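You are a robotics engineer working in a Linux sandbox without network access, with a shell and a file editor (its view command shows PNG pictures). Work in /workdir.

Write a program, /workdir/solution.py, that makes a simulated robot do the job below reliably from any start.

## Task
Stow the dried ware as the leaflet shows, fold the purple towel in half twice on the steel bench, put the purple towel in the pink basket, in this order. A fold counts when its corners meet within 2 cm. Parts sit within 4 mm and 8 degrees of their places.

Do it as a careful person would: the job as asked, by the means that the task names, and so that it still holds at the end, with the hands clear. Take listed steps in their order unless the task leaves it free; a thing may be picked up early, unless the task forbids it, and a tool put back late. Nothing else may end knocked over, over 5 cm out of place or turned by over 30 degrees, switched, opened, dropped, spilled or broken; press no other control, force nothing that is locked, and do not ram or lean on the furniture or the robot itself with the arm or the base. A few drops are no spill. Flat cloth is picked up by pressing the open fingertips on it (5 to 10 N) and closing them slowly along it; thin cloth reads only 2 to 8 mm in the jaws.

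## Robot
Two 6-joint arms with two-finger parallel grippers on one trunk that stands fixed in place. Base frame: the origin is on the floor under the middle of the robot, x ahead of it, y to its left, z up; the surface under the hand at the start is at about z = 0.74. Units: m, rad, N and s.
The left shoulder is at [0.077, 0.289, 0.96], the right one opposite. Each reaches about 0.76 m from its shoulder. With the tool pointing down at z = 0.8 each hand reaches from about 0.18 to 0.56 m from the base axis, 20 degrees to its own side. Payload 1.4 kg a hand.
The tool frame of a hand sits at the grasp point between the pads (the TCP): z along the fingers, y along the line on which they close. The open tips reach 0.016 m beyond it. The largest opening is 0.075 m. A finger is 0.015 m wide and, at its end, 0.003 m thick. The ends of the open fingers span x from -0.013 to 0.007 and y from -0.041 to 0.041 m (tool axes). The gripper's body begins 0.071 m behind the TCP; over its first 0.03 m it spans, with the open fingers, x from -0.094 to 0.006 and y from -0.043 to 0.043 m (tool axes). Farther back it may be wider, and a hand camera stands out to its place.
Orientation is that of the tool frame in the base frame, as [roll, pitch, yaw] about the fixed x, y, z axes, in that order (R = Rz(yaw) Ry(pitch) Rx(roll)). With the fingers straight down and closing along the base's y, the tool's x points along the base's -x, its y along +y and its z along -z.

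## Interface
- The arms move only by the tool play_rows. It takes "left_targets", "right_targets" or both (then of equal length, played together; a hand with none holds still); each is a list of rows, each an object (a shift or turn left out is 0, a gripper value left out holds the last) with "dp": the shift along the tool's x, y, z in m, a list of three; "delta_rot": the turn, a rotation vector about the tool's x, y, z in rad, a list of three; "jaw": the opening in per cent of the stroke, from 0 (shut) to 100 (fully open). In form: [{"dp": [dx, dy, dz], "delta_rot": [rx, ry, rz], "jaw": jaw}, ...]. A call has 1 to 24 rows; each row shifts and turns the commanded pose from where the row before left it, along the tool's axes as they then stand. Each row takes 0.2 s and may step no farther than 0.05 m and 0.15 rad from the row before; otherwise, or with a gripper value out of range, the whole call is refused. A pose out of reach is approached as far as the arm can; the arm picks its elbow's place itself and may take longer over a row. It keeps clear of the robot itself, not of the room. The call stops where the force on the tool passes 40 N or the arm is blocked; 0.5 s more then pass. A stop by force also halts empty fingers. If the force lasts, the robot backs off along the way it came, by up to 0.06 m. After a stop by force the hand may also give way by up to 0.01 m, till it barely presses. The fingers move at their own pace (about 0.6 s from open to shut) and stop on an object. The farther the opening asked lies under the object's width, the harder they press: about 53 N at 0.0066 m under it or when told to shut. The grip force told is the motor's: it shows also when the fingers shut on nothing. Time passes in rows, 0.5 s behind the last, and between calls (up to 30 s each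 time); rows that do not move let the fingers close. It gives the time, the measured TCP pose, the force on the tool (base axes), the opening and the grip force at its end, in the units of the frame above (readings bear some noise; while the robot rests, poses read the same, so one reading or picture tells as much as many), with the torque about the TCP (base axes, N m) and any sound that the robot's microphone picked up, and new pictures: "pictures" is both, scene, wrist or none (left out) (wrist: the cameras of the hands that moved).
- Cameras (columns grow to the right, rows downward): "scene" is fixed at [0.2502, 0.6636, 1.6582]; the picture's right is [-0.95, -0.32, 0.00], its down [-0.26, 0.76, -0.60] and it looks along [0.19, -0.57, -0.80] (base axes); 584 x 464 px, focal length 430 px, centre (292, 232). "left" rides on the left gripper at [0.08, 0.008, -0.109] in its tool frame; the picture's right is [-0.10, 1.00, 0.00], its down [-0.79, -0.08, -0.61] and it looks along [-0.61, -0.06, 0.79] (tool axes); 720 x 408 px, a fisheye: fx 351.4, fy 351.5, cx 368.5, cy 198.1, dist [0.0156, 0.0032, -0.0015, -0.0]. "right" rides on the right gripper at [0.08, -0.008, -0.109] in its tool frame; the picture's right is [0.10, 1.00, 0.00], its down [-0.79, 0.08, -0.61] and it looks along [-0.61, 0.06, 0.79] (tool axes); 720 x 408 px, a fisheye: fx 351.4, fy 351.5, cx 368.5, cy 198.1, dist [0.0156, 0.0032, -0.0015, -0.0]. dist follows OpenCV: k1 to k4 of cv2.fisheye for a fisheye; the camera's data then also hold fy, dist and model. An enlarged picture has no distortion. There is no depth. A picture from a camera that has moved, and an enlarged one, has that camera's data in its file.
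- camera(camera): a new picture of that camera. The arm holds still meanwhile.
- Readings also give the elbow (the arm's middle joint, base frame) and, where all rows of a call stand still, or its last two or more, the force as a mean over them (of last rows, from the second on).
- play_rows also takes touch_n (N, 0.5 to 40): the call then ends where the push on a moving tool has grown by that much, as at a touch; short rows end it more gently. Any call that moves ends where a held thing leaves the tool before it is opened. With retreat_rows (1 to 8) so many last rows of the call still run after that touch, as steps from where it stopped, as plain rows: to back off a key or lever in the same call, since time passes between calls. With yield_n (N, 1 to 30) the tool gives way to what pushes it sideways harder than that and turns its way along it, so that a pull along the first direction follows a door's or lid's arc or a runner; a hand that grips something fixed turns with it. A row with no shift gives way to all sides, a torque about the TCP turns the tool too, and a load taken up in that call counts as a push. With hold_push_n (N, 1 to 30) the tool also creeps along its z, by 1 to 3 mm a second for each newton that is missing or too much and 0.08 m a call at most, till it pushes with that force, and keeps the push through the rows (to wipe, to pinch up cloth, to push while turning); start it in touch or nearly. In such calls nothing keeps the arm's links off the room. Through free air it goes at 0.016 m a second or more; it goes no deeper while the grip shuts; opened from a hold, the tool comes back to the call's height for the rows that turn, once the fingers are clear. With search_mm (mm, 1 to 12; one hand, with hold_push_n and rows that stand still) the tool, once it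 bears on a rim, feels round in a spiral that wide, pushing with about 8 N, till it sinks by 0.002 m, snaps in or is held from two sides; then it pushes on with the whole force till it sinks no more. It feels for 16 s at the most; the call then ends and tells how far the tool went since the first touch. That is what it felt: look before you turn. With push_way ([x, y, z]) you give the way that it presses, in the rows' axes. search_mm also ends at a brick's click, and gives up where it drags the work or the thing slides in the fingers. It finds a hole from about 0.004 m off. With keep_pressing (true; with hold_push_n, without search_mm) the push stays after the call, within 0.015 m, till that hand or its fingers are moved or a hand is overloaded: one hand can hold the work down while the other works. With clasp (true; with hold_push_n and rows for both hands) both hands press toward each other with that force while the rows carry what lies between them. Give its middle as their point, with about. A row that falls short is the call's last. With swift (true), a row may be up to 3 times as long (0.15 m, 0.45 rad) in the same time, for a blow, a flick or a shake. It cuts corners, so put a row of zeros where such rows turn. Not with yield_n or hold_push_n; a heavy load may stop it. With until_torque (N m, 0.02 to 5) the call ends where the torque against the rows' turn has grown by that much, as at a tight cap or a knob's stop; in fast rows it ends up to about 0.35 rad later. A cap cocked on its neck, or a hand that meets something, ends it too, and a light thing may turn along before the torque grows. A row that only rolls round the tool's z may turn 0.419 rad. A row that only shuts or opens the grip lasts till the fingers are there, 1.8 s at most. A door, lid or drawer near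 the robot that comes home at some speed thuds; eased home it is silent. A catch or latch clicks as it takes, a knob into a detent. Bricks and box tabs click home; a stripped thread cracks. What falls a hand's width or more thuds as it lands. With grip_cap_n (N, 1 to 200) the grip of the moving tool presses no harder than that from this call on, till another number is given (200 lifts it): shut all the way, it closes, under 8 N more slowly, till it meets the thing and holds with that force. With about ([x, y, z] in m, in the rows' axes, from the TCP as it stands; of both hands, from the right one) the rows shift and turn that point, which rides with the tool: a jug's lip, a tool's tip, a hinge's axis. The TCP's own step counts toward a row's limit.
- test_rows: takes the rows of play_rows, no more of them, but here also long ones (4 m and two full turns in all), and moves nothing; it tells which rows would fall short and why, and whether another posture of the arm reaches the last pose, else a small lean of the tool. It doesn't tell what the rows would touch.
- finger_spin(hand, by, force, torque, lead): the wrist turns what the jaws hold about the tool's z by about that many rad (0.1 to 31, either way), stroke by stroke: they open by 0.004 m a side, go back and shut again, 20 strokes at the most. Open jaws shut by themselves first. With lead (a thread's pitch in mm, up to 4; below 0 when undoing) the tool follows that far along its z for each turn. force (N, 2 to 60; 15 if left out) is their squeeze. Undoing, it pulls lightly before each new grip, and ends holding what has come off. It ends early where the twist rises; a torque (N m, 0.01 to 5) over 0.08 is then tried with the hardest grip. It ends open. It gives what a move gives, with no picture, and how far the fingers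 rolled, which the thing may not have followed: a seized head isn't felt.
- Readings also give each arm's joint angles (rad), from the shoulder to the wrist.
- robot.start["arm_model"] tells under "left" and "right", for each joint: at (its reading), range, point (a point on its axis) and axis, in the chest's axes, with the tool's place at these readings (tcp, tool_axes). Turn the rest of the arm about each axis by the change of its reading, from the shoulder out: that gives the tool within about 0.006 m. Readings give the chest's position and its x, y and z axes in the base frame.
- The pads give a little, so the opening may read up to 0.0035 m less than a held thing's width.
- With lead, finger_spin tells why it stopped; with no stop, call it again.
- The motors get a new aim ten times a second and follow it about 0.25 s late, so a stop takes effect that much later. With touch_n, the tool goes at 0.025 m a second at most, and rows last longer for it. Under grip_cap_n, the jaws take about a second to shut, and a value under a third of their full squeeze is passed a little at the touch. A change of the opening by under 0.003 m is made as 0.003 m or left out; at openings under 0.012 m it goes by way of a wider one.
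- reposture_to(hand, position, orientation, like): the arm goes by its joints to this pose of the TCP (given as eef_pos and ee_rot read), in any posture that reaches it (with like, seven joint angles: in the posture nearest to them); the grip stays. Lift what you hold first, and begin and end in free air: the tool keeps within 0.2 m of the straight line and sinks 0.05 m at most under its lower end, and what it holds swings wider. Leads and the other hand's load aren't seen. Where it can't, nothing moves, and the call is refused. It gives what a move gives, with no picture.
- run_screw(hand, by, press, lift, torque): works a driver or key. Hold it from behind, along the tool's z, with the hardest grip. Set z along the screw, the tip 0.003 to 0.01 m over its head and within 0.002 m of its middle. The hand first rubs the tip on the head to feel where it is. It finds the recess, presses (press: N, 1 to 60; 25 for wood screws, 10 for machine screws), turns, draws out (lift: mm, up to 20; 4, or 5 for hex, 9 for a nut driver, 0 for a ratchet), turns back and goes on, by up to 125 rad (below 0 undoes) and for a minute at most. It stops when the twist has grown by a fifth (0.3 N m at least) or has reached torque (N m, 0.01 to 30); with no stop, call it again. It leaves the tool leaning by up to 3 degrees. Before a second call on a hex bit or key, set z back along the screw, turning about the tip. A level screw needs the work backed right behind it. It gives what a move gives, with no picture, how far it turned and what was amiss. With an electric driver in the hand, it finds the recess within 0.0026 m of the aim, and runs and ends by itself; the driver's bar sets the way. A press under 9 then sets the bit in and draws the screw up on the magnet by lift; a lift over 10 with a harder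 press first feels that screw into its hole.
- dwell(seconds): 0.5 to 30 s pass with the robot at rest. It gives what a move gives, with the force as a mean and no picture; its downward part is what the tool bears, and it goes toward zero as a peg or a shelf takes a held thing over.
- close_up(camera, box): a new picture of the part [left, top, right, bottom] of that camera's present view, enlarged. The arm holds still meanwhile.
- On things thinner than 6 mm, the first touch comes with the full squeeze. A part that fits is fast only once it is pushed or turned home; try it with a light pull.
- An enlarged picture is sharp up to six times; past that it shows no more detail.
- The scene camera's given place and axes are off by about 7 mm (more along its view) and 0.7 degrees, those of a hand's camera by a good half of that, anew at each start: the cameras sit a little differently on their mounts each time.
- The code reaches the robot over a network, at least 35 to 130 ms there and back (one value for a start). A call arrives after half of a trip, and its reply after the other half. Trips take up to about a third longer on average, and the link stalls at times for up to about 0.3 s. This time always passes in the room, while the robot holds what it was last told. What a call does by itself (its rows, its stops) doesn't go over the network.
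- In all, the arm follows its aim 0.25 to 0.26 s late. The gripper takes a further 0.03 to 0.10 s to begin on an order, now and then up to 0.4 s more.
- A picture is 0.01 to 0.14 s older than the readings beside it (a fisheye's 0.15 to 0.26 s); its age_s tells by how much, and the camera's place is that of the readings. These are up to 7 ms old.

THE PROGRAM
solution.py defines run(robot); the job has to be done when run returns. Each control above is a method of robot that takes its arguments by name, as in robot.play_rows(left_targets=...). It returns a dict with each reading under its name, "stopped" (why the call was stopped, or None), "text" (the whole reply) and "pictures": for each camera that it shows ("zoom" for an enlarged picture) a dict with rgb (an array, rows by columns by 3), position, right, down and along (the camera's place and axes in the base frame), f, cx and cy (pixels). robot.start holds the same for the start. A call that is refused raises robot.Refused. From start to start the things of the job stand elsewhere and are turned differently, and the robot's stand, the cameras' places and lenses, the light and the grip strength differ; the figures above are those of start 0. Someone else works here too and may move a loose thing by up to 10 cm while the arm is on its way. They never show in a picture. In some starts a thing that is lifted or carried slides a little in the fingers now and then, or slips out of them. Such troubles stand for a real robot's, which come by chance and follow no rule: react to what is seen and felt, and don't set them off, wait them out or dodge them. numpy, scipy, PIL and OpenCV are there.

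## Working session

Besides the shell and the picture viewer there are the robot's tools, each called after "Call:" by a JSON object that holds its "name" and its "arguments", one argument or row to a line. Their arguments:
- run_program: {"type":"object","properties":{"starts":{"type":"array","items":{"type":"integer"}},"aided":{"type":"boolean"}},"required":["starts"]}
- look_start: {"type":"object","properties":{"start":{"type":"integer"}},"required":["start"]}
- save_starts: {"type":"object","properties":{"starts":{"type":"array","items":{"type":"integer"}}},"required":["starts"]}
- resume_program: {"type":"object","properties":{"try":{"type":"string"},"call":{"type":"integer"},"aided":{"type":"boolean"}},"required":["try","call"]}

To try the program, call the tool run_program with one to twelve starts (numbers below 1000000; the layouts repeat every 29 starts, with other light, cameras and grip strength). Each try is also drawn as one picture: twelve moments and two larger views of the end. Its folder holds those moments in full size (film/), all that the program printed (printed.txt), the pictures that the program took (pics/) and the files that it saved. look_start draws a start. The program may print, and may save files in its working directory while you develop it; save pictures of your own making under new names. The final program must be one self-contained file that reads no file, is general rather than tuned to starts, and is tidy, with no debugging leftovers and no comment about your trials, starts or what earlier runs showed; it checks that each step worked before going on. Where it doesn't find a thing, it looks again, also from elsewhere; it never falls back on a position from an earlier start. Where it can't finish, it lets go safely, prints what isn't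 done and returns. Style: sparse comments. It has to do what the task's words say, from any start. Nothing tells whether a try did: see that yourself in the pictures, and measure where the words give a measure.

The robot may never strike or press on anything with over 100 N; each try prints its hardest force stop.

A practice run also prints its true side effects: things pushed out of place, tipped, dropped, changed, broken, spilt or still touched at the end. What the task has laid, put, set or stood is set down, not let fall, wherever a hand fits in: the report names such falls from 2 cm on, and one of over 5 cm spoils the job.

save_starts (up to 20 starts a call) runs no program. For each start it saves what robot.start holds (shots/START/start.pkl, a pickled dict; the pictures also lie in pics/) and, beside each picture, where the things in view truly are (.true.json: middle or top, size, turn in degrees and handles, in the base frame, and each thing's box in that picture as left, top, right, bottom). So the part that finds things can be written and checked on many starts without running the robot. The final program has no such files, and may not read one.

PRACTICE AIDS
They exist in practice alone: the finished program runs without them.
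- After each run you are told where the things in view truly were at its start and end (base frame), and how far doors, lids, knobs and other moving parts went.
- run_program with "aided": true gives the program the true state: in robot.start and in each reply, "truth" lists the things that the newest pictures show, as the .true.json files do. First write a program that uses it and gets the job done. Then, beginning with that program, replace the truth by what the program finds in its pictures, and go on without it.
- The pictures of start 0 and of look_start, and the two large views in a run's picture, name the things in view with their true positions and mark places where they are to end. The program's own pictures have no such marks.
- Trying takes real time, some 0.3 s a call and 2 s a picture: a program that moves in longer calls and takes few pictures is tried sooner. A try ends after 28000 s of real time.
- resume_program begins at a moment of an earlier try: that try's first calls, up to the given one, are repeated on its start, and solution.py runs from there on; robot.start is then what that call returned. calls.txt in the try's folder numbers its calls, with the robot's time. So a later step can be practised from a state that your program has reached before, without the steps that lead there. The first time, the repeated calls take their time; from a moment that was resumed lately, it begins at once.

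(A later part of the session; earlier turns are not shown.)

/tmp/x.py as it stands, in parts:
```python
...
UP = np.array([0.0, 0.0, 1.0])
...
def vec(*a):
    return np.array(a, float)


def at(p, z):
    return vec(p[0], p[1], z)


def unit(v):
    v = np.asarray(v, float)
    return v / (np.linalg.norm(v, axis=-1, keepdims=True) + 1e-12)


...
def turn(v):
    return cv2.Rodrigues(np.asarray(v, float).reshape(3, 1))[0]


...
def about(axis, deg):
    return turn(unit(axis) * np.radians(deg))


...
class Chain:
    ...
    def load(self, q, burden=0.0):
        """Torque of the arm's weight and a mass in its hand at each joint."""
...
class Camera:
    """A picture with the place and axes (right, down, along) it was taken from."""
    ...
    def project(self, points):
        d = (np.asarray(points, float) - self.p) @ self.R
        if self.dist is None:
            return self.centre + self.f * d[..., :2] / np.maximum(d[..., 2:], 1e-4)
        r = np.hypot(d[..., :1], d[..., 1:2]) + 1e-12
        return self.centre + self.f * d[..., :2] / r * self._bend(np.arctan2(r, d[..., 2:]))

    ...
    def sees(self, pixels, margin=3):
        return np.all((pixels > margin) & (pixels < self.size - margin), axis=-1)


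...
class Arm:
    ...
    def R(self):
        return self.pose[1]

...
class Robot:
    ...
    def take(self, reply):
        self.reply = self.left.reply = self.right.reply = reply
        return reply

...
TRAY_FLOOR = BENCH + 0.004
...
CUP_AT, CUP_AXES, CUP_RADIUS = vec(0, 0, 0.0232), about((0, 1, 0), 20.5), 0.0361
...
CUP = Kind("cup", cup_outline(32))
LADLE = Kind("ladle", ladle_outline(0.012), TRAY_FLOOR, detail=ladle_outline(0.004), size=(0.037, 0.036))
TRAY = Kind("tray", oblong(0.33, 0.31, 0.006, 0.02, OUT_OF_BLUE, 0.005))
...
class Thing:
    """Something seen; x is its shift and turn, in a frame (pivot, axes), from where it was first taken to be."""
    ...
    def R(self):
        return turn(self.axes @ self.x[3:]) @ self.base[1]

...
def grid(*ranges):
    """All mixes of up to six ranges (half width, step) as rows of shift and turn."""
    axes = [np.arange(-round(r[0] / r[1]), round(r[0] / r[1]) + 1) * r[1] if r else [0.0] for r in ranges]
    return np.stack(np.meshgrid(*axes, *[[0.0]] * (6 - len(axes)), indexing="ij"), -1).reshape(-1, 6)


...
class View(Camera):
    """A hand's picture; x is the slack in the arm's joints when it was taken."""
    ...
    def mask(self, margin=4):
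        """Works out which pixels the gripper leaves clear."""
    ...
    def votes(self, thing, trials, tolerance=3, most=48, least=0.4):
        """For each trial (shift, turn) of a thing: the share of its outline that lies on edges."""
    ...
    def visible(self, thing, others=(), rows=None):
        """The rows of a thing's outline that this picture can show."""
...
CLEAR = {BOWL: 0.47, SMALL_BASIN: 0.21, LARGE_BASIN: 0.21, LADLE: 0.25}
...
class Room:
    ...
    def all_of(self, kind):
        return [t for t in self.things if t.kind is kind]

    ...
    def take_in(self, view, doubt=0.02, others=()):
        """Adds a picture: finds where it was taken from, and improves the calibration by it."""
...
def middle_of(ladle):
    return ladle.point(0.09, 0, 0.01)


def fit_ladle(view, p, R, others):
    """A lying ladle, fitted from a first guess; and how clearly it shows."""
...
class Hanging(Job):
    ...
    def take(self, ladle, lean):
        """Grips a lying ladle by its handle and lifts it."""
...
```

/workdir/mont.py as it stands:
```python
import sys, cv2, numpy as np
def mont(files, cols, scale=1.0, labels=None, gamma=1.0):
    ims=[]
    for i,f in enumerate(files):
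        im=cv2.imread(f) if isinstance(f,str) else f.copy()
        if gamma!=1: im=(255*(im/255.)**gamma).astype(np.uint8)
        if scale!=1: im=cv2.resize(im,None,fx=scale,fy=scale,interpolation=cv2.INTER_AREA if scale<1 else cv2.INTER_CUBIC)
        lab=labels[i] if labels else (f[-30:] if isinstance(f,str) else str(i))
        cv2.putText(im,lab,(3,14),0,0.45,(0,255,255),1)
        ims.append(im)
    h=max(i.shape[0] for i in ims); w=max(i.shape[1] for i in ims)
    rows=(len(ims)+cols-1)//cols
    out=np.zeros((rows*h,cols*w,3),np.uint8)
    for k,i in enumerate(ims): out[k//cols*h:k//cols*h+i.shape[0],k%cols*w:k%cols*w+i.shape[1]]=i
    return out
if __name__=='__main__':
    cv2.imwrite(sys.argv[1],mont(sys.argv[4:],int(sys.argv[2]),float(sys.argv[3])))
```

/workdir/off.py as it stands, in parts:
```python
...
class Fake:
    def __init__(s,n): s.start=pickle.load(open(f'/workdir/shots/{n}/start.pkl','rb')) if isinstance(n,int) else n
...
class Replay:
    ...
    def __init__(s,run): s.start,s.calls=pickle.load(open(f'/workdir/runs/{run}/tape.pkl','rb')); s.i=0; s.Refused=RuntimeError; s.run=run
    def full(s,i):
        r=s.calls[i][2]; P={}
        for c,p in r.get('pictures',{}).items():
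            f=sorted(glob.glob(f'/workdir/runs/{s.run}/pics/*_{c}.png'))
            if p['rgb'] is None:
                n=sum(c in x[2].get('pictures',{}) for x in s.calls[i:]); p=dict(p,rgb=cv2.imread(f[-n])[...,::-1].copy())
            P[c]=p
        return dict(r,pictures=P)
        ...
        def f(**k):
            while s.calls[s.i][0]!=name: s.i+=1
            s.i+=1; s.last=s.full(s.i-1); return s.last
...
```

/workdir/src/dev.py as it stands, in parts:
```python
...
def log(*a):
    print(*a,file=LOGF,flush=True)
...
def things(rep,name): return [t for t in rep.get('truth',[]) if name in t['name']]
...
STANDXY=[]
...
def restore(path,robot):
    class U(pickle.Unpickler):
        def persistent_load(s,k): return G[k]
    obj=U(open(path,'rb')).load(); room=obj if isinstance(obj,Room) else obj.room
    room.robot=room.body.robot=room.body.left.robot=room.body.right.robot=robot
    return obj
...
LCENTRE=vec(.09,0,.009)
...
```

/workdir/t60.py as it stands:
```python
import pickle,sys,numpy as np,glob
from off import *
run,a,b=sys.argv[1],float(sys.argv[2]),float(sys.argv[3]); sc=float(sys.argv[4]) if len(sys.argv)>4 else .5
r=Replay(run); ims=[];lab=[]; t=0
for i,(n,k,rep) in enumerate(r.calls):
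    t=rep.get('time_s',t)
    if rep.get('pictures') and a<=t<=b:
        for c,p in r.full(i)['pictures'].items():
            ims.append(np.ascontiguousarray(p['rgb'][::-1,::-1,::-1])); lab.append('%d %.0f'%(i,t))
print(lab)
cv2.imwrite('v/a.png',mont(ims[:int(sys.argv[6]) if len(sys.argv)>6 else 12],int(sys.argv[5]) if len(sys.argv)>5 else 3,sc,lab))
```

View /workdir/v/a.png

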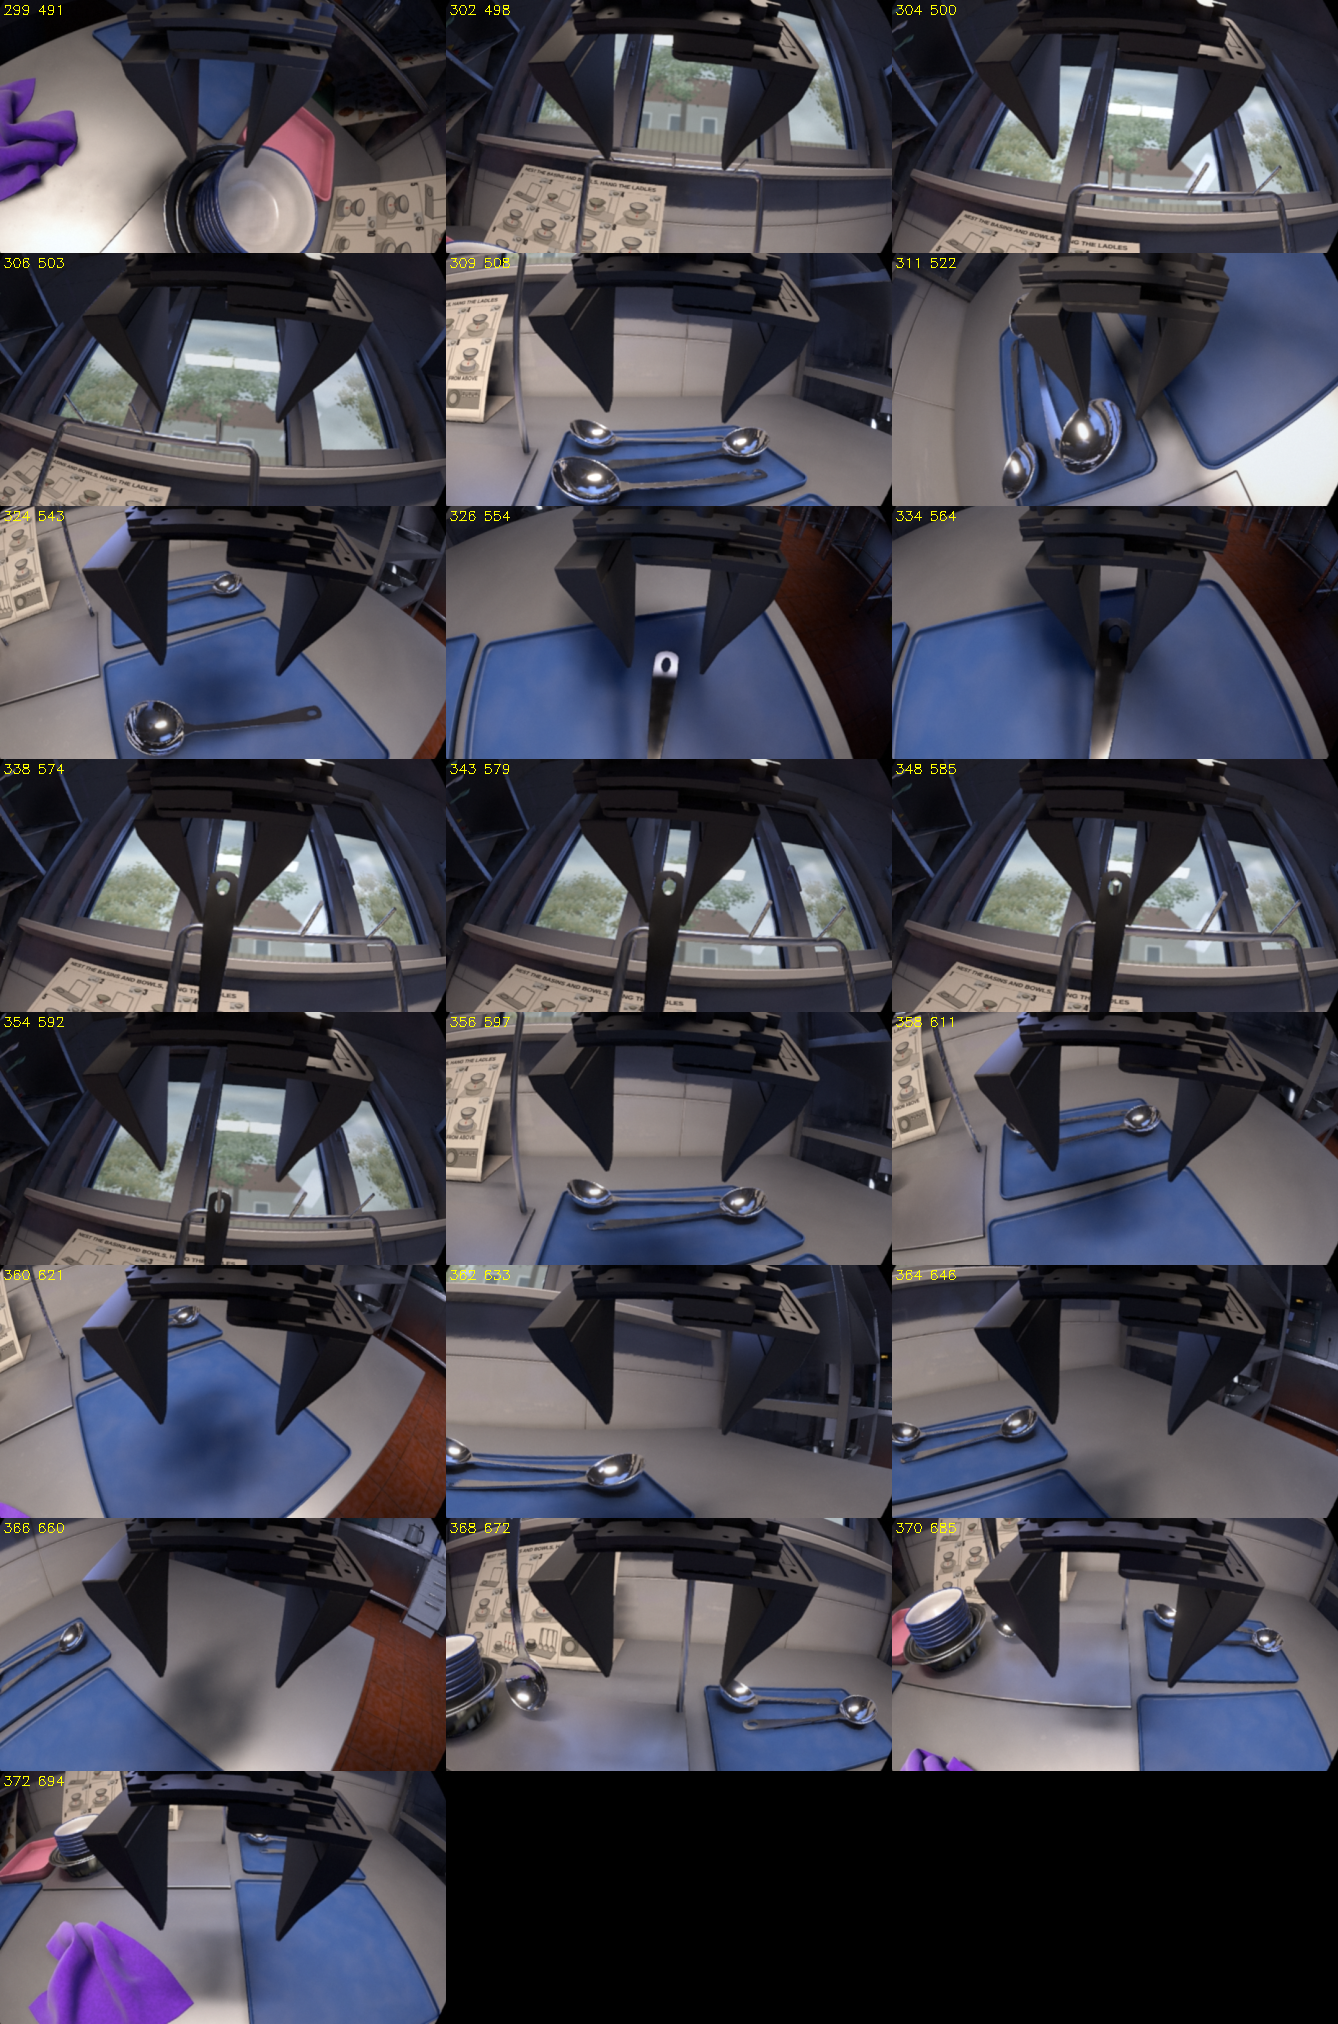

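```bash
cd /workdir && python3 t60.py 085_start152 530 745 0.62 3 24; cat src/dev.py | sed -n 1,150p | cut -c1-260
```

```text
['330 541', '332 546', '334 555', '337 572', '348 591', '350 602', '352 617', '357 625', '359 641', '366 650', '370 660', '375 665', '380 670', '382 672', '390 682', '402 698', '404 702', '406 714', '408 730', '413 741']

import pickle, os, time
np.set_printoptions(precision=4,suppress=True,linewidth=200)
LOGF=open('log.txt','w')
def log(*a):
    print(*a,file=LOGF,flush=True)
def state(b,tag='',arms=None):
    for a in arms or b.arms:
        p,R=a.pose; g=a.goal()
        log('%6.1f'%b.reply['time_s'],tag,a.side[0],p,'err',np.round((p-g[0])*1000,1),np.round(np.degrees(turn_of(R@g[1].T)),1),'F',a.force,'gap',a.gap,b.reply[a.side+'_grip_force'],b.reply['stopped'] or '')
def things(rep,name): return [t for t in rep.get('truth',[]) if name in t['name']]
class Tape:
    "records every call, so that a run can be replayed offline"
    def __init__(s,robot): s.r=robot; s.start=robot.start; s.calls=[]; s.Refused=robot.Refused; s.truth={}
    def __getattr__(s,name):
        def f(**k):
            r=getattr(s.r,name)(**k); s.calls.append((name,k,dict(r,pictures={c:dict(p,rgb=None) for c,p in r.get('pictures',{}).items()}))); s.last=r
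            if r.get('stopped'): log('   STOP',name,r['stopped'])
            return r
        return f
    def save(s): pickle.dump((s.start,s.calls),open('tape.pkl','wb'))
def szoom(robot,P,w):
    c=Camera(robot.start['pictures']['scene'])
    u,v=c.project(P); w=w*c.f[0]/np.linalg.norm(P-c.p); h=w*464/584
    u=np.clip(u,w/2,584-w/2); v=np.clip(v,h/2,464-h/2)
    return robot.close_up(camera='scene',box=[int(u-w/2),int(v-h/2),int(u+w/2),int(v+h/2)])
def wzoom(room,view,P,w):
    u,v=view.project(P); h=min(w,400); u=np.clip(u,w/2,720-w/2); v=np.clip(v,h/2,408-h/2)
    return View(room.robot.close_up(camera=view.arm.side,box=[int(u-w/2),int(v-h/2),int(u+w/2),int(v+h/2)])['pictures']['zoom'],view.arm)
def report(room):
    for a in room.body.arms:
        log(a.side,'off',np.degrees(a.x[:6]).round(2),'foot',(a.x[6:9]*1e3).round(1),np.degrees(a.x[9:11]).round(2),'mount',(a.x[11:14]*1e3).round(1),np.degrees(a.x[14:17]).round(2),'sag',np.degrees(a.x[17:]).round(2))
    log(' '.join(v.arm.side[0]+':'+''.join(t.kind.name[0] for t in v.marks) for v in room.views))
    log([(t.kind.name,*np.round(t.p[:2]*1e3).astype(int).tolist()) for t in room.things])
STANDXY=[]
def tr(rep,kind,near):
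    for t in things(rep,'stand'): STANDXY[:]=[vec(*t['centre'][:2],.74)+(0,.1247,0)]
    T=things(rep,{'bowl':'bowl','small basin':'small nest','large basin':'large nest'}[kind.name])
    if T and STANDXY:
        T=sorted(T,key=lambda t:np.linalg.norm(vec(*t['centre'])-near-(0,0,.2)) if dist(t['centre'],near)<.12 else 9)[:1]
        log('   TRUE',[(np.round((vec(*t['centre'])-STANDXY[0])*1e3,1).tolist(),t['tilt']) for t in T])

def tru(rep,last=2):
    for t in things(rep,'stand'): STANDXY[:]=[vec(*t['centre'][:2],.74)+(0,.1247,0)]
    T=[t for t in rep.get('truth',[]) if ('bowl' in t['name'] or 'basin' in t['name']) and STANDXY and dist(t['centre'],STANDXY[0])<.03]
    T.sort(key=lambda t:t['centre'][2]+(-.02 if 'large' in t['name'] else -.01 if 'small' in t['name'] else 0))
    return ' '.join('%s(%.0f %.0f %.0f|%d,%.0f)'%(t['name'][0].upper(),*((vec(*t['centre'])-STANDXY[0])*1e3-(0,0,t['size'][2]*500)),t['tilt'],(t['yaw']+11.25)%22.5-11.25) for t in T[-last:])
def checkpoint(name,robot,obj):
    room=obj if isinstance(obj,Room) else obj.room; r=room.robot
    room.robot=room.body.robot=room.body.left.robot=room.body.right.robot=None
    for v in room.views: v.shed()
    import types,sys
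    class P(pickle.Pickler):
        def persistent_id(s,o):
            if isinstance(o,(type,Kind)):
                for k,v in G.items():
                    if v is o: return k
    P(open(name+'.ck','wb')).dump(obj); log('checkpoint',name,len(robot.calls))
    room.robot=room.body.robot=room.body.left.robot=room.body.right.robot=r
def restore(path,robot):
    class U(pickle.Unpickler):
        def persistent_load(s,k): return G[k]
    obj=U(open(path,'rb')).load(); room=obj if isinstance(obj,Room) else obj.room
    room.robot=room.body.robot=room.body.left.robot=room.body.right.robot=robot
    return obj
G=globals()
def lnear(rep,p):
    T=things(rep,'ladle'); return min(T,key=lambda t:np.linalg.norm(vec(*t['centre'])-p)) if T else None
def ltru(rep,p):
    t=lnear(rep,p); return t and '(%.0f %.0f %.0f) yaw %d tilt %d'%(*(vec(*t['centre'])*1e3),t['yaw'],t['tilt'])
LCENTRE=vec(.09,0,.009)
def lerr(rep,l):
    t=lnear(rep,l.point(*LCENTRE))
    return t and 'err%s yaw %d/%d tilt %d/%.0f'%(((l.point(*LCENTRE)-t['centre'])*1e3).round(0),t['yaw'],bearing(l.R[:,0]),t['tilt'],np.degrees(np.arccos((l.R@CUP_AXES)[2,2])))
def htru(rep):
    for t in things(rep,'stand'): STANDXY[:]=[vec(*t['centre'][:2],.74)+(0,.1247,0)]
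    return ' '.join('(%.0f %.0f %.0f|%d,%d)'%(*((vec(*t['centre'])-STANDXY[0])*1e3),t['yaw'],t['tilt']) for t in things(rep,'ladle') if t['centre'][2]>.82)
def variant(tag):
    i=0
    while True:
        try: os.mkdir('/workdir/var/%s_%d'%(tag,i)); return i
        except FileExistsError: i+=1
def towel(rep,room):
    for t in things(rep,'stand'): STANDXY[:]=[vec(*t['centre'][:2],.74)+(0,.1242,0)]
    T=things(rep,'towel')
    if T: return np.array(T[0]['own_corners'])+at(room.stand.p-STANDXY[0],0),T[0]
    return None,None
def tlog(tag,rep,room):
    c,t=towel(rep,room)
    log('%6.1f'%room.body.reply['time_s'],tag,t and ' | '.join('%.0f %.0f %.0f'%tuple((p-(0,0,.74))*1e3) for p in c)+' open %.2f top %.0f'%(t['lies_open'],(t['top_z']-.74)*1e3),'gap',*['%.1f'%(a.gap*1e3) for a in room.body.arms]); return c
def resumed(robot,path):
    room=restore(path,robot); b=room.body; b.take(robot.start)
    for a in b.arms: a.aim=a.read_pose()
    STANDXY[:]=[room.sxy]; return room
def tipzoom(room,arm,w=260,name=None):
    cam=Camera(dict(rgb=np.zeros((408,720,3)),f=351.4,cx=360,cy=204,dist=[.0156,.0032,-.0015,0]),*arm.camera_in_hand()); u,v=cam.project(vec(0,0,.012))
    return room.robot.close_up(camera=arm.side,box=[int(u-w/2),int(max(0,v-w/2)),int(u+w/2),int(max(0,v-w/2)+w)])
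TUNE={}; SHOTS=[]
def keep(tag,job,views,shape):
    c=tlog(tag,job.room.robot.last,job.room) if tag=='see' else towel(job.room.robot.last,job.room)[0]
    if tag=='see' and c is not None: log('   GAPS',gaps(c))
    SHOTS.append([dict(tag=tag,data=dict(v.data,rgb=cv2.imencode('.png',v.rgb)[1]),p=v.p,R=v.R,hand=v.hand,gap=v.gap,truth=c,around=shape and shape.middle) for v in views])
def gaps(c):
    d=np.linalg.norm((c[:,None]-c)[...,:2],axis=2)
    return ' '.join('%s%s(%.0f %.0f %.0f)'%('ABCD'[i],'ABCD'[j],*((c[j]-c[i])*1e3)) for i in range(4) for j in range(i+1,4) if d[i,j]<.07)
def rel(tag,p,job,way,across,which):
    c=towel(job.room.robot.last,job.room)[0]
    if c is not None: log('   REL',tag,' '.join('%s(%.0f %.0f %.0f)'%(k,(c['ABCD'.index(k)]-p)@way*1e3,(c['ABCD'.index(k)]-p)@across*1e3,(c['ABCD'.index(k)][2]-.74)*1e3) for k in which))
def own(job,facing):
    c,t=towel(job.room.robot.last,job.room); R=about(UP,-facing-90)
    return t and ' '.join('%s(%.0f %.0f %.0f)'%('ABCD'[j],*(R@(c[j]-c[0])*1e3)) for j in (1,2,3))+' top %.0f MAX %.0f'%((t['top_z']-.74)*1e3,np.linalg.norm(c[:,None]-c,axis=2).max()*1e3)
def peek(job,arm,P,az,tilt,distance=.16,w=150):
    "a close side view of a place"
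    p,R=job.room.vantage(arm,P,tool(az,tilt),distance,28)
    job.travel(arm,p,R,.86,jaw=OPEN,rest=3); v=job.room.snap(arm); u=v.project(P); h=w
    x,y=np.clip(u[0],w/2,720-w/2),np.clip(u[1],h/2,408-h/2)
    return job.room.robot.close_up(camera=arm.side,box=[int(x-w/2),int(y-h/2),int(x+w/2),int(y+h/2)])
def ytru(rep,thing):
    T=[t for t in rep.get('truth',[]) if ('bowl' in t['name'] or 'basin' in t['name'])]
    if not T or thing.kind is LADLE: return ''
    t=min(T,key=lambda t:np.linalg.norm(vec(*t['centre'])-thing.point(0,0,.027)))
    return 'yawerr %.1f'%((t['yaw']-bearing(thing.R[:,0])+11.25)%22.5-11.25)
def quick(room):
    "clears the left tray without looking"
    st=Stacking(room); b=room.body; arm=b.left; st.park(b.right); st.look_at_ring(arm,24,-90)
    for i,t in enumerate(sorted([t for t in room.all_of(BOWL) if t.p[1]>room.stand.p[1]],key=lambda t:dist(t.p,room.stand.p))):
      seat=at(room.stand.p,BENCH+.012+.012*i); high=BENCH+.08+.012*i
      for k in range(3):
       try:
        for _ in range(3):
            p,R=pinch_pose(t,*st.plan(arm,t,seat))
            st.travel(arm,p-.03*R[:,2]+.03*UP,R,.88,jaw=AJAR+.008,rest=2); old=t.p; t=st.relocate(room.look(arm),t)
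            if dist(old,t.p)<.01: break
        p,R=pinch_pose(t,*st.plan(arm,t,seat))
        b.move({arm:[(p-.02*R[:,2],R),(p,R)]},step=.015,rest=1); b.grip([arm],0,3)
        held=(BOWL,R.T@(t.p-p),R.T@t.R); room.forget(t); arm.burden=.2
        first=st.holding(arm,held,at(t.p,high)); spin=st.best_spin(arm,held,seat,high); last=st.holding(arm,held,at(seat,high),spin)
        b.move({arm:[first,last,st.holding(arm,held,seat+.006*UP,spin)]},step=.03,rest=1)
        b.grip([arm],.016,1); arm.burden=0; b.move({arm:[(arm.goal()[0]-.025*arm.R[:,2],None),(arm.goal()[0]-.03*arm.R[:,2]+.04*UP,None)]},step=.02)
        break
       except Again as e:
        log('quick',e); st.withdraw(arm); b.anchor([arm])
        if t not in room.things: break
    st.park(arm)
def trayerr(job):
    T=[t for t in things(job.room.robot.last,'tray') if t['centre'][1]>.1]
    if T and STANDXY:
        t=T[0]; p=vec(*t['centre'])+at(job.room.stand.p-STANDXY[0],0); a=np.radians(t['yaw']+90)
        log('   REL rim err %.1f yaw %d/%.1f at %.0f'%((job.rim-(p[1]-.155+(job.far-.12-p[0])*a))*1e3,t['yaw']+90,bearing(job.tray.R[:,0]),(t['centre'][1]-STANDXY[0][1])*1e3-266.5))
Arm.force=property(lambda s:np.array(s.reply[s.side+"_force"],float))
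```

View /workdir/v/a.png

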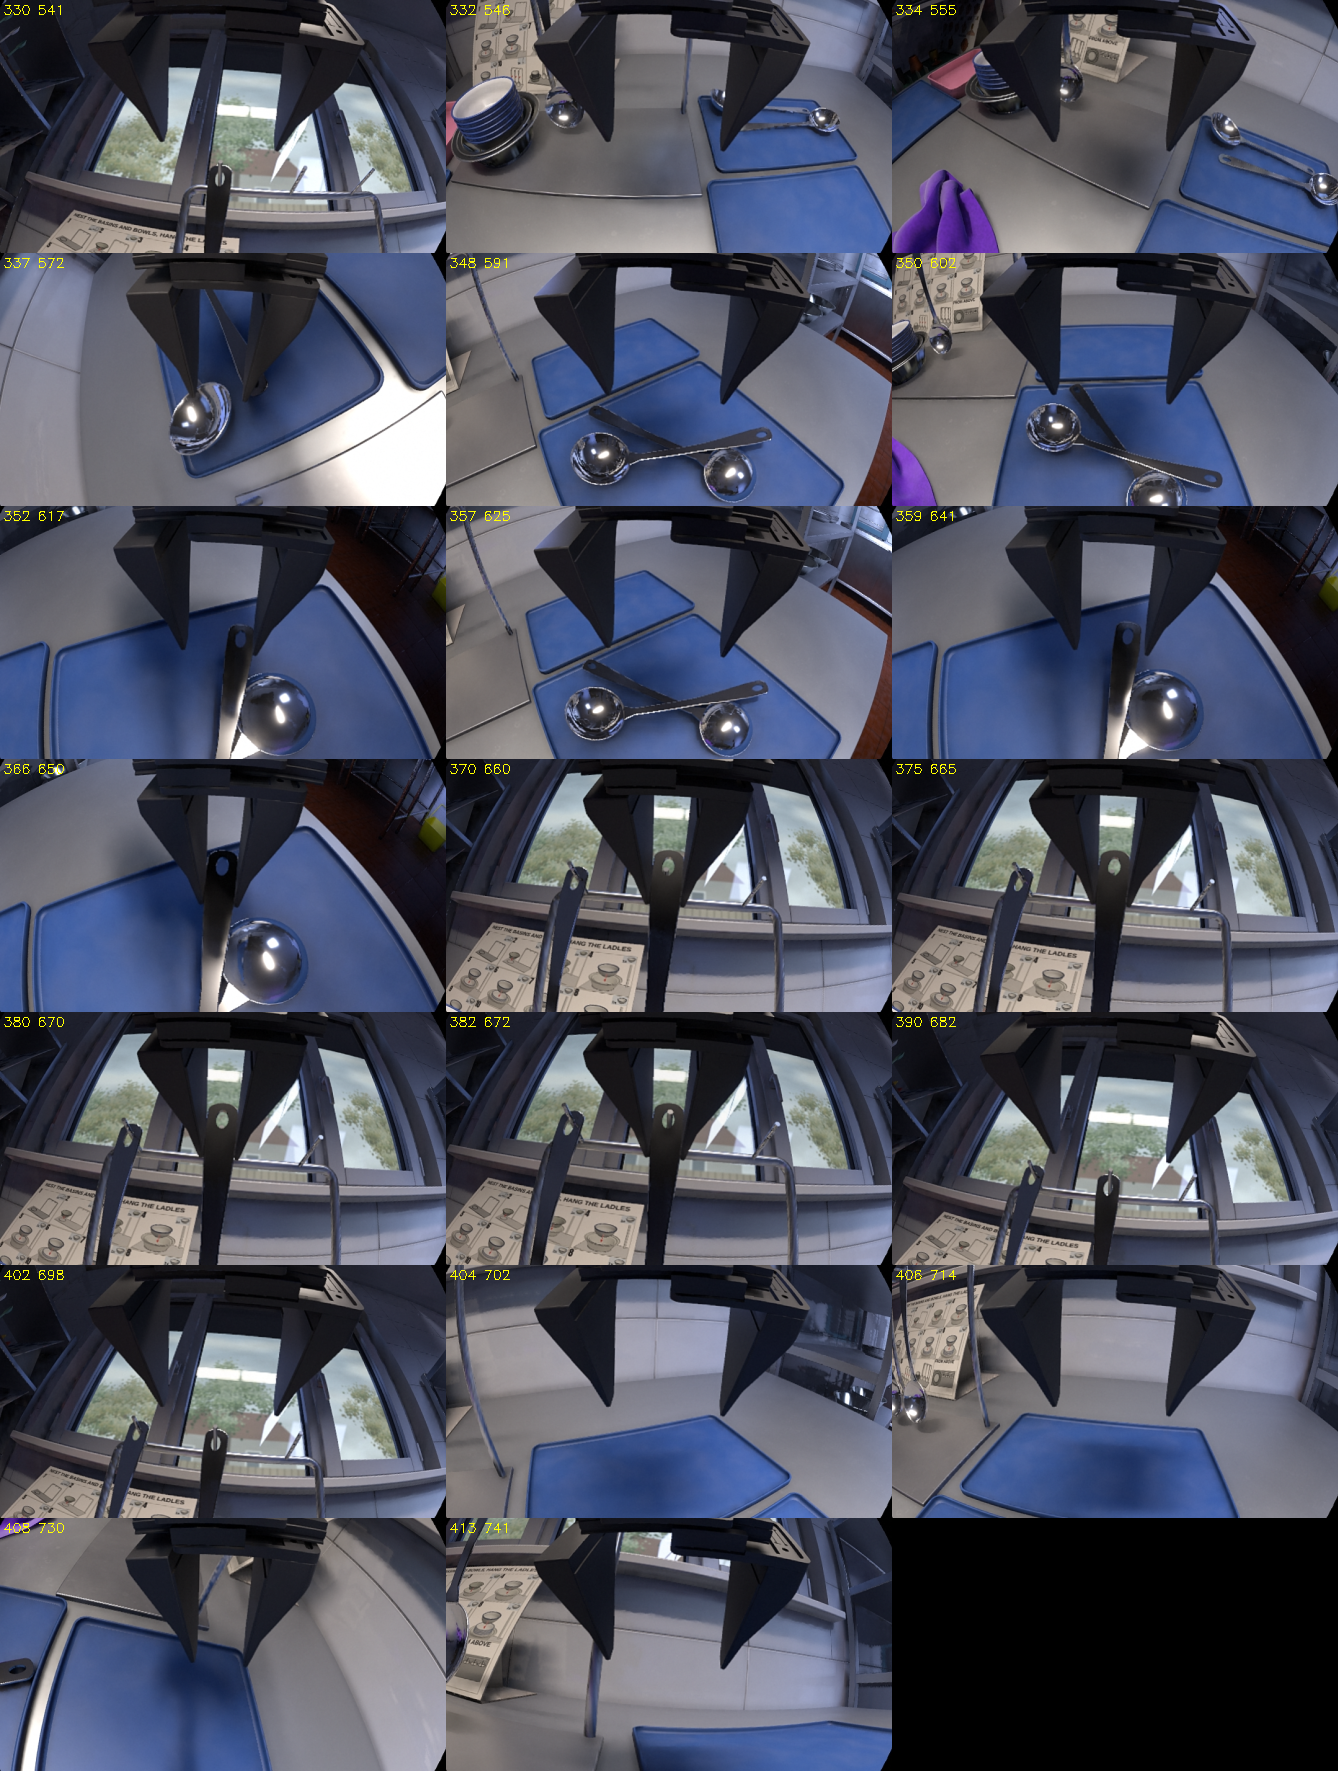

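```bash
cd /workdir && cat > t61.py <<'E'
# calibrated right-hand views of the ladle stage, with true ladles
from off import *
import re
out=[]
for d in sorted(glob.glob('runs/08[35]_*')):
    run=d[5:]
    if not os.path.exists(d+'/room2.ck'): continue
    n=int(re.search(r'checkpoint room2 (\d+)',open(d+'/log.txt').read()).group(1)); m=re.search(r'checkpoint room3 (\d+)',open(d+'/log.txt').read())
    r=Replay(run); room=restore(d+'/room2.ck',r); b=room.body; STANDXY[:]=[room.sxy]; k=0
    end=int(m.group(1)) if m else min(len(r.calls),n+(72 if '143' in run else 146))
    for i in range(n,end):
        name,kw,rep=r.calls[i]
        if 'left_eef_pos' in rep: b.take(rep)
        if name=='camera':
            rep=r.full(i); arm=getattr(b,kw['camera']); arm.burden=0.07*(arm.gap<.03)
            v=View(rep['pictures'][arm.side],arm); k+=1
            if arm.gap<.03: continue
            room.take_in(v,(0.05,.04)[k-1] if k<3 else .02)
            if v.R[2,2]<.15 and k>3:
                off=at(room.stand.p-room.sxy,0)
                out.append(dict(run=run,i=i,data=dict(v.data,rgb=cv2.imencode('.png',v.rgb)[1]),p=v.p,R=v.R,hand=v.hand,gap=v.gap,stand=(room.stand.p,room.stand.R),marks=''.join(t.kind.name[0] for t in v.marks),
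                  trays=[(t.p,t.R) for t in room.all_of(TRAY)],ladles=[(vec(*t['centre'])+off,t['yaw'],t['tilt']) for t in things(rep,'ladle')]))
    print(run,len(out),flush=True)
pickle.dump(out,open('ladle_views.pkl','wb'))
E
time python3 t61.py; python3 -c "
import pickle,numpy as np
st=pickle.load(open('shots/0/start.pkl','rb')); print(np.degrees(st['arm_model']['right']['range']).round())"
```

```text
083_start131 12
083_start133 26
083_start134 38
083_start135 50
083_start136 62
083_start137 74
083_start138 86
083_start139 98
083_start140 110
083_start141 124
085_start142 136
085_start143 149
085_start144 161
085_start145 173
085_start146 185
085_start147 197
085_start148 212
085_start149 224
085_start150 236
085_start151 249
085_start152 263
085_start153 275
[[-148.  173.]
 [ -88.  118.]
 [   0.    0.]
 [   2.  175.]
 [ -88.   88.]
 [   2.  178.]
 [-118.  118.]]
real	3m47.146s
user	3m40.680s
sys	0m1.728s
```

```bash
cd /workdir && cat > lv.py <<'E'
from off import *
D=pickle.load(open('ladle_views.pkl','rb'))
def mkview(d):
    v=View.__new__(View); Camera.__init__(v,dict(d['data'],rgb=cv2.imdecode(d['data']['rgb'],1)),d['p'],d['R'])
    v.hand,v.gap=d['hand'],d['gap']; v.zoom=v.f[0]/351; v.grain=1.0; v.image=cv2.GaussianBlur(v.rgb.astype(np.float32),(0,0),.7); v.marks,v.maps={},{}; v.mask(); return v
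def trues(d):
    o=[]
    for c,yaw,tilt in d['ladles']:
        if c[2]<.8 and tilt<40:
            R=about(UP,yaw); o.append(Thing(LADLE,at(c-R@LCENTRE,TRAY_FLOOR),R))
    return o
E
cat > t62.py <<'E'
from lv import *
a=int(sys.argv[1]); res=[]
for k,d in enumerate(D):
    if k%2!=a or d['gap']<.07: continue
    v=mkview(d); T=trues(d); row=[]
    for t in T:
        vis=len(v.visible(t))/len(t.outline)
        if vis>.6:
            c,l=fit_ladle(v,t.p,t.R,()); el=np.degrees(np.arcsin(unit(v.p-middle_of(t))[2]))
            row.append('%.2f(v%.1f e%.0f d%.0f|%.0f %.0f)'%(c,vis,el,1e3*np.linalg.norm(v.p-middle_of(t)),*((l.p-t.p)[:2]*1e3)))
    print(d['run'][2:3]+d['run'][-3:],d['i'],d['marks'],*row,flush=True)
E
(python3 t62.py 0 > /tmp/a0 & python3 t62.py 1 > /tmp/a1; wait); sort /tmp/a0 /tmp/a1 | grep '^5' | cut -c1-150
```

```text
5142 250 s 0.42(v0.8 e50 d241|-4 0) 0.36(v1.0 e40 d289|-5 -1) 0.27(v1.0 e35 d320|-5 -2)
5142 263 ts 0.37(v1.0 e61 d278|-3 3) 0.25(v0.7 e31 d466|-4 -1)
5142 299 s 0.38(v1.0 e41 d278|-3 0) 0.28(v1.0 e36 d312|-4 -1)
5142 315 ts 0.38(v1.0 e61 d276|-5 1)
5142 349 s 0.35(v1.0 e31 d281|-2 -1)
5142 362 ts 0.34(v1.0 e62 d277|-2 2)
5143 309 s 0.31(v0.9 e39 d245|1 1) 0.27(v1.0 e30 d301|3 0) 0.24(v1.0 e27 d336|3 -0)
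5143 324 ts 0.38(v1.0 e65 d276|1 -0) 0.20(v0.6 e31 d485|2 0)
5143 356 s 0.28(v1.0 e31 d300|5 1) 0.24(v1.0 e27 d335|3 2)
5143 358 ts 0.23(v0.7 e39 d396|0 2)
5143 360 
5143 362  0.25(v0.8 e26 d250|4 1) 0.17(v0.8 e21 d307|1 2)
5143 364 t 0.21(v1.0 e30 d383|1 0) 0.19(v0.9 e26 d436|1 1)
5143 366 t 0.18(v0.8 e31 d490|1 -1) 0.18(v0.6 e28 d545|-2 3)
5143 368  0.28(v1.0 e31 d380|2 1) 0.21(v0.9 e29 d393|3 -2)
5143 370 ts
5143 372 tts
5144 344 s 0.40(v0.9 e50 d255|-2 1) 0.31(v1.0 e40 d302|-0 2) 0.28(v1.0 e35 d336|-1 1)
5144 358 ts 0.38(v1.0 e63 d286|-1 1) 0.25(v0.7 e36 d435|-1 1) 0.22(v0.6 e33 d472|-1 0)
5144 392 s 0.34(v1.0 e41 d289|3 1) 0.29(v1.0 e36 d325|-1 1)
5144 406 ts 0.43(v1.0 e61 d290|-1 1) 0.26(v0.6 e32 d473|-0 -1)
5144 439 s 0.35(v1.0 e32 d291|-1 1)
5144 455 ts 0.37(v1.0 e62 d287|-1 1)
5145 292 s 0.41(v0.8 e50 d249|-3 1) 0.36(v1.0 e40 d297|-2 -1) 0.31(v1.0 e36 d327|-2 -1)
5145 305 ts 0.38(v1.0 e61 d287|-1 0) 0.24(v0.7 e35 d434|-2 -1)
5145 343 s 0.37(v1.0 e41 d289|1 0) 0.32(v1.0 e36 d321|-0 -0)
5145 357 ts 0.44(v1.0 e60 d290|-1 -0)
5145 405 s 0.36(v1.0 e41 d288|2 -0)
5145 419 ts 0.38(v1.0 e62 d285|-2 1)
5146 279 s 0.40(v0.9 e50 d250|4 0) 0.32(v1.0 e41 d297|3 1) 0.29(v1.0 e36 d331|3 1)
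5146 294 ts 0.37(v1.0 e62 d290|1 -0) 0.22(v0.8 e34 d454|0 1) 0.18(v0.8 e32 d492|0 1)
5146 332 s 0.35(v1.0 e42 d288|4 2) 0.31(v1.0 e36 d325|3 1)
5146 346 ts 0.40(v1.0 e61 d294|3 -1)
5146 380 s 0.36(v1.0 e33 d291|4 1)
5146 396 t 0.37(v1.0 e62 d291|2 0)
5147 262 s 0.39(v0.9 e49 d250|5 -0) 0.29(v1.0 e39 d297|2 2) 0.29(v1.0 e34 d333|3 0)
5147 275 ts 0.33(v1.0 e64 d278|2 0) 0.24(v0.7 e35 d434|-1 2) 0.21(v0.7 e32 d472|1 1)
5147 312 s 0.36(v1.0 e42 d284|5 1) 0.31(v1.0 e36 d321|3 1)
5147 328 ts 0.36(v1.0 e61 d284|3 -1)
5147 358 s 0.34(v1.0 e42 d282|3 1)
5147 373 ts 0.39(v1.0 e63 d279|2 -0)
5148 269 s 0.41(v0.9 e49 d248|3 2) 0.32(v1.0 e40 d295|4 2) 0.29(v1.0 e35 d331|1 1)
5148 284 ts 0.39(v1.0 e63 d282|-0 0) 0.22(v0.8 e32 d470|-2 -1) 0.16(v0.7 e29 d511|0 -0)
5148 344 ts 0.22(v0.9 e34 d451|-3 1)
5148 346 tts 0.25(v0.7 e38 d403|0 -0) 0.20(v1.0 e35 d431|-2 -0)
5148 348 ts 0.27(v0.8 e37 d372|-3 0)
5148 350 ts 0.28(v1.0 e38 d358|-3 -1) 0.22(v0.9 e33 d406|-1 -1)
5148 366 ts 0.44(v1.0 e62 d283|-1 1) 0.20(v0.6 e32 d476|-0 -0)
5148 397 s 0.33(v1.0 e30 d290|0 0)
5148 411 ts 0.40(v1.0 e61 d284|-0 0)
5149 273 s 0.41(v0.7 e51 d242|2 2) 0.34(v1.0 e41 d290|3 1) 0.28(v1.0 e37 d317|0 1)
5149 287 ts 0.37(v0.9 e65 d275|2 0) 0.20(v0.6 e31 d487|4 1)
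5149 319 s 0.36(v1.0 e43 d281|4 2) 0.29(v1.0 e38 d311|1 1)
5149 333 ts 0.42(v1.0 e64 d278|3 -1) 0.25(v0.7 e33 d463|1 1)
5149 367 s 0.34(v1.0 e32 d282|3 2)
5149 381 ts 0.36(v0.9 e64 d278|4 -0)
5150 278 s 0.38(v0.8 e50 d247|1 2) 0.36(v1.0 e40 d296|2 1) 0.29(v1.0 e36 d321|-1 1)
5150 293 ts 0.36(v1.0 e63 d281|0 1) 0.20(v0.8 e33 d459|0 0)
5150 329 s 0.36(v1.0 e42 d283|3 2) 0.30(v1.0 e37 d312|-0 1)
5150 343 ts 0.39(v1.0 e61 d285|1 1) 0.25(v0.7 e32 d466|-0 2)
5150 376 s 0.35(v1.0 e31 d288|0 1)
5150 391 ts 0.36(v1.0 e62 d281|1 0)
5151 345 s 0.39(v0.9 e48 d258|5 1) 0.27(v1.0 e39 d306|1 2) 0.28(v1.0 e34 d341|3 1)
5151 359 ts 0.37(v1.0 e62 d282|-2 1) 0.22(v0.7 e30 d493|-0 -0)
5151 408 ts 0.24(v0.8 e36 d380|-3 -0) 0.23(v0.8 e32 d417|-0 -0)
5151 410 ts 0.27(v0.9 e37 d375|-2 -2) 0.20(v0.9 e32 d421|1 -2)
5151 425 ts 0.37(v1.0 e63 d281|-1 -0)
5151 457 ts 0.27(v0.7 e34 d399|-2 1)
5151 472 t 0.38(v1.0 e64 d280|1 -0)
5152 269 s 0.40(v0.8 e49 d246|-2 2) 0.38(v1.0 e39 d296|-4 1) 0.34(v1.0 e35 d323|-1 1)
5152 284 ts 0.39(v1.0 e59 d284|-3 1) 0.23(v0.8 e32 d456|-1 -0) 0.25(v0.7 e30 d492|-1 -1)
5152 332 ts 0.25(v0.7 e32 d466|-3 -1)
5152 334 tts 0.29(v0.9 e36 d423|-4 -0) 0.26(v1.0 e34 d446|-1 -1)
5152 348 ts 0.30(v1.0 e61 d281|-2 3)
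5152 350 ts 0.31(v1.0 e61 d280|-1 0)
5152 357 ts 0.31(v1.0 e62 d278|-1 3)
5152 404 s
5152 406 s
5153 297 s 0.38(v0.8 e62 d254|2 1) 0.38(v1.0 e51 d291|3 -0) 0.26(v1.0 e45 d319|1 0)
5153 310 ts 0.40(v0.9 e62 d286|2 0) 0.20(v0.7 e37 d419|2 1) 0.19(v0.7 e34 d454|1 1)
5153 344 s 0.35(v1.0 e42 d286|5 1) 0.26(v1.0 e36 d321|2 1)
5153 359 ts 0.33(v1.0 e62 d284|1 -1)
5153 393 s 0.30(v1.0 e41 d286|3 1)
5153 407 ts 0.37(v1.0 e62 d284|3 -1)
```

```bash
cd /workdir && cat > t63.py <<'E'
from lv import *
import time
a=int(sys.argv[1]); res=[]
def cands(view, around, span, others=()):
    probe, found = Thing(CUP, at(around, TRAY_FLOOR)), []
    trials = grid((span, 0.005), (span, 0.005))
    trials = trials[view.sees(view.project(probe.p + CUP_AT + trials[:, :3]), -20)]
    trials = (trials[:, None] + np.arange(6)[:, None] * vec(0, 0, 0, 0, 0, np.pi / 3)).reshape(-1, 6)
    score = view.votes(probe, trials, 3, 32, 0.6) if len(trials) else vec(0)
    turns = grid((0.004, 0.004), (0.004, 0.004), None, None, None, (np.pi, 0.015))
    for _ in range(10):
        if score.max() < 0.35: break
        cup = trials[score.argmax(), :3]; sc=score.max()
        score[np.linalg.norm(trials[:, :3] - cup, axis=1) < 0.015] = 0
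        vs=view.votes(Thing(LADLE, probe.p + cup), turns, 3, 80, 0.7); best = turns[vs.argmax()]
        clear, ladle = fit_ladle(view, probe.p + cup + best[:3], turn(best[3:]), others)
        found.append((clear, len(view.visible(ladle, others)) / len(ladle.outline), ladle.p,ladle.R,sc,vs.max()))
        if clear*min(1,found[-1][1]/.7) > CLEAR[LADLE]:
            score[np.linalg.norm(probe.p + trials[:, :3] - at(ladle.p, TRAY_FLOOR), axis=1) < 0.045] = 0
    return found
t0=time.time()
for k,d in enumerate(D):
    if k%2!=a or d['gap']<.07 or not (d['run'][:3]=='085' or d['run'][-3:] in('133','141')): continue
    v=mkview(d); ray=v.hand[1]@vec(-np.sin(np.radians(18)),0,np.cos(np.radians(18))); place=v.p+ray*.29
    res.append((k,cands(v,place,.2)))
pickle.dump(res,open('/tmp/c%d.pkl'%a,'wb')); print(len(res),time.time()-t0)
E
(python3 t63.py 0 & python3 t63.py 1; wait)
```

```text
49 370.98018074035645
50 391.65879368782043
```

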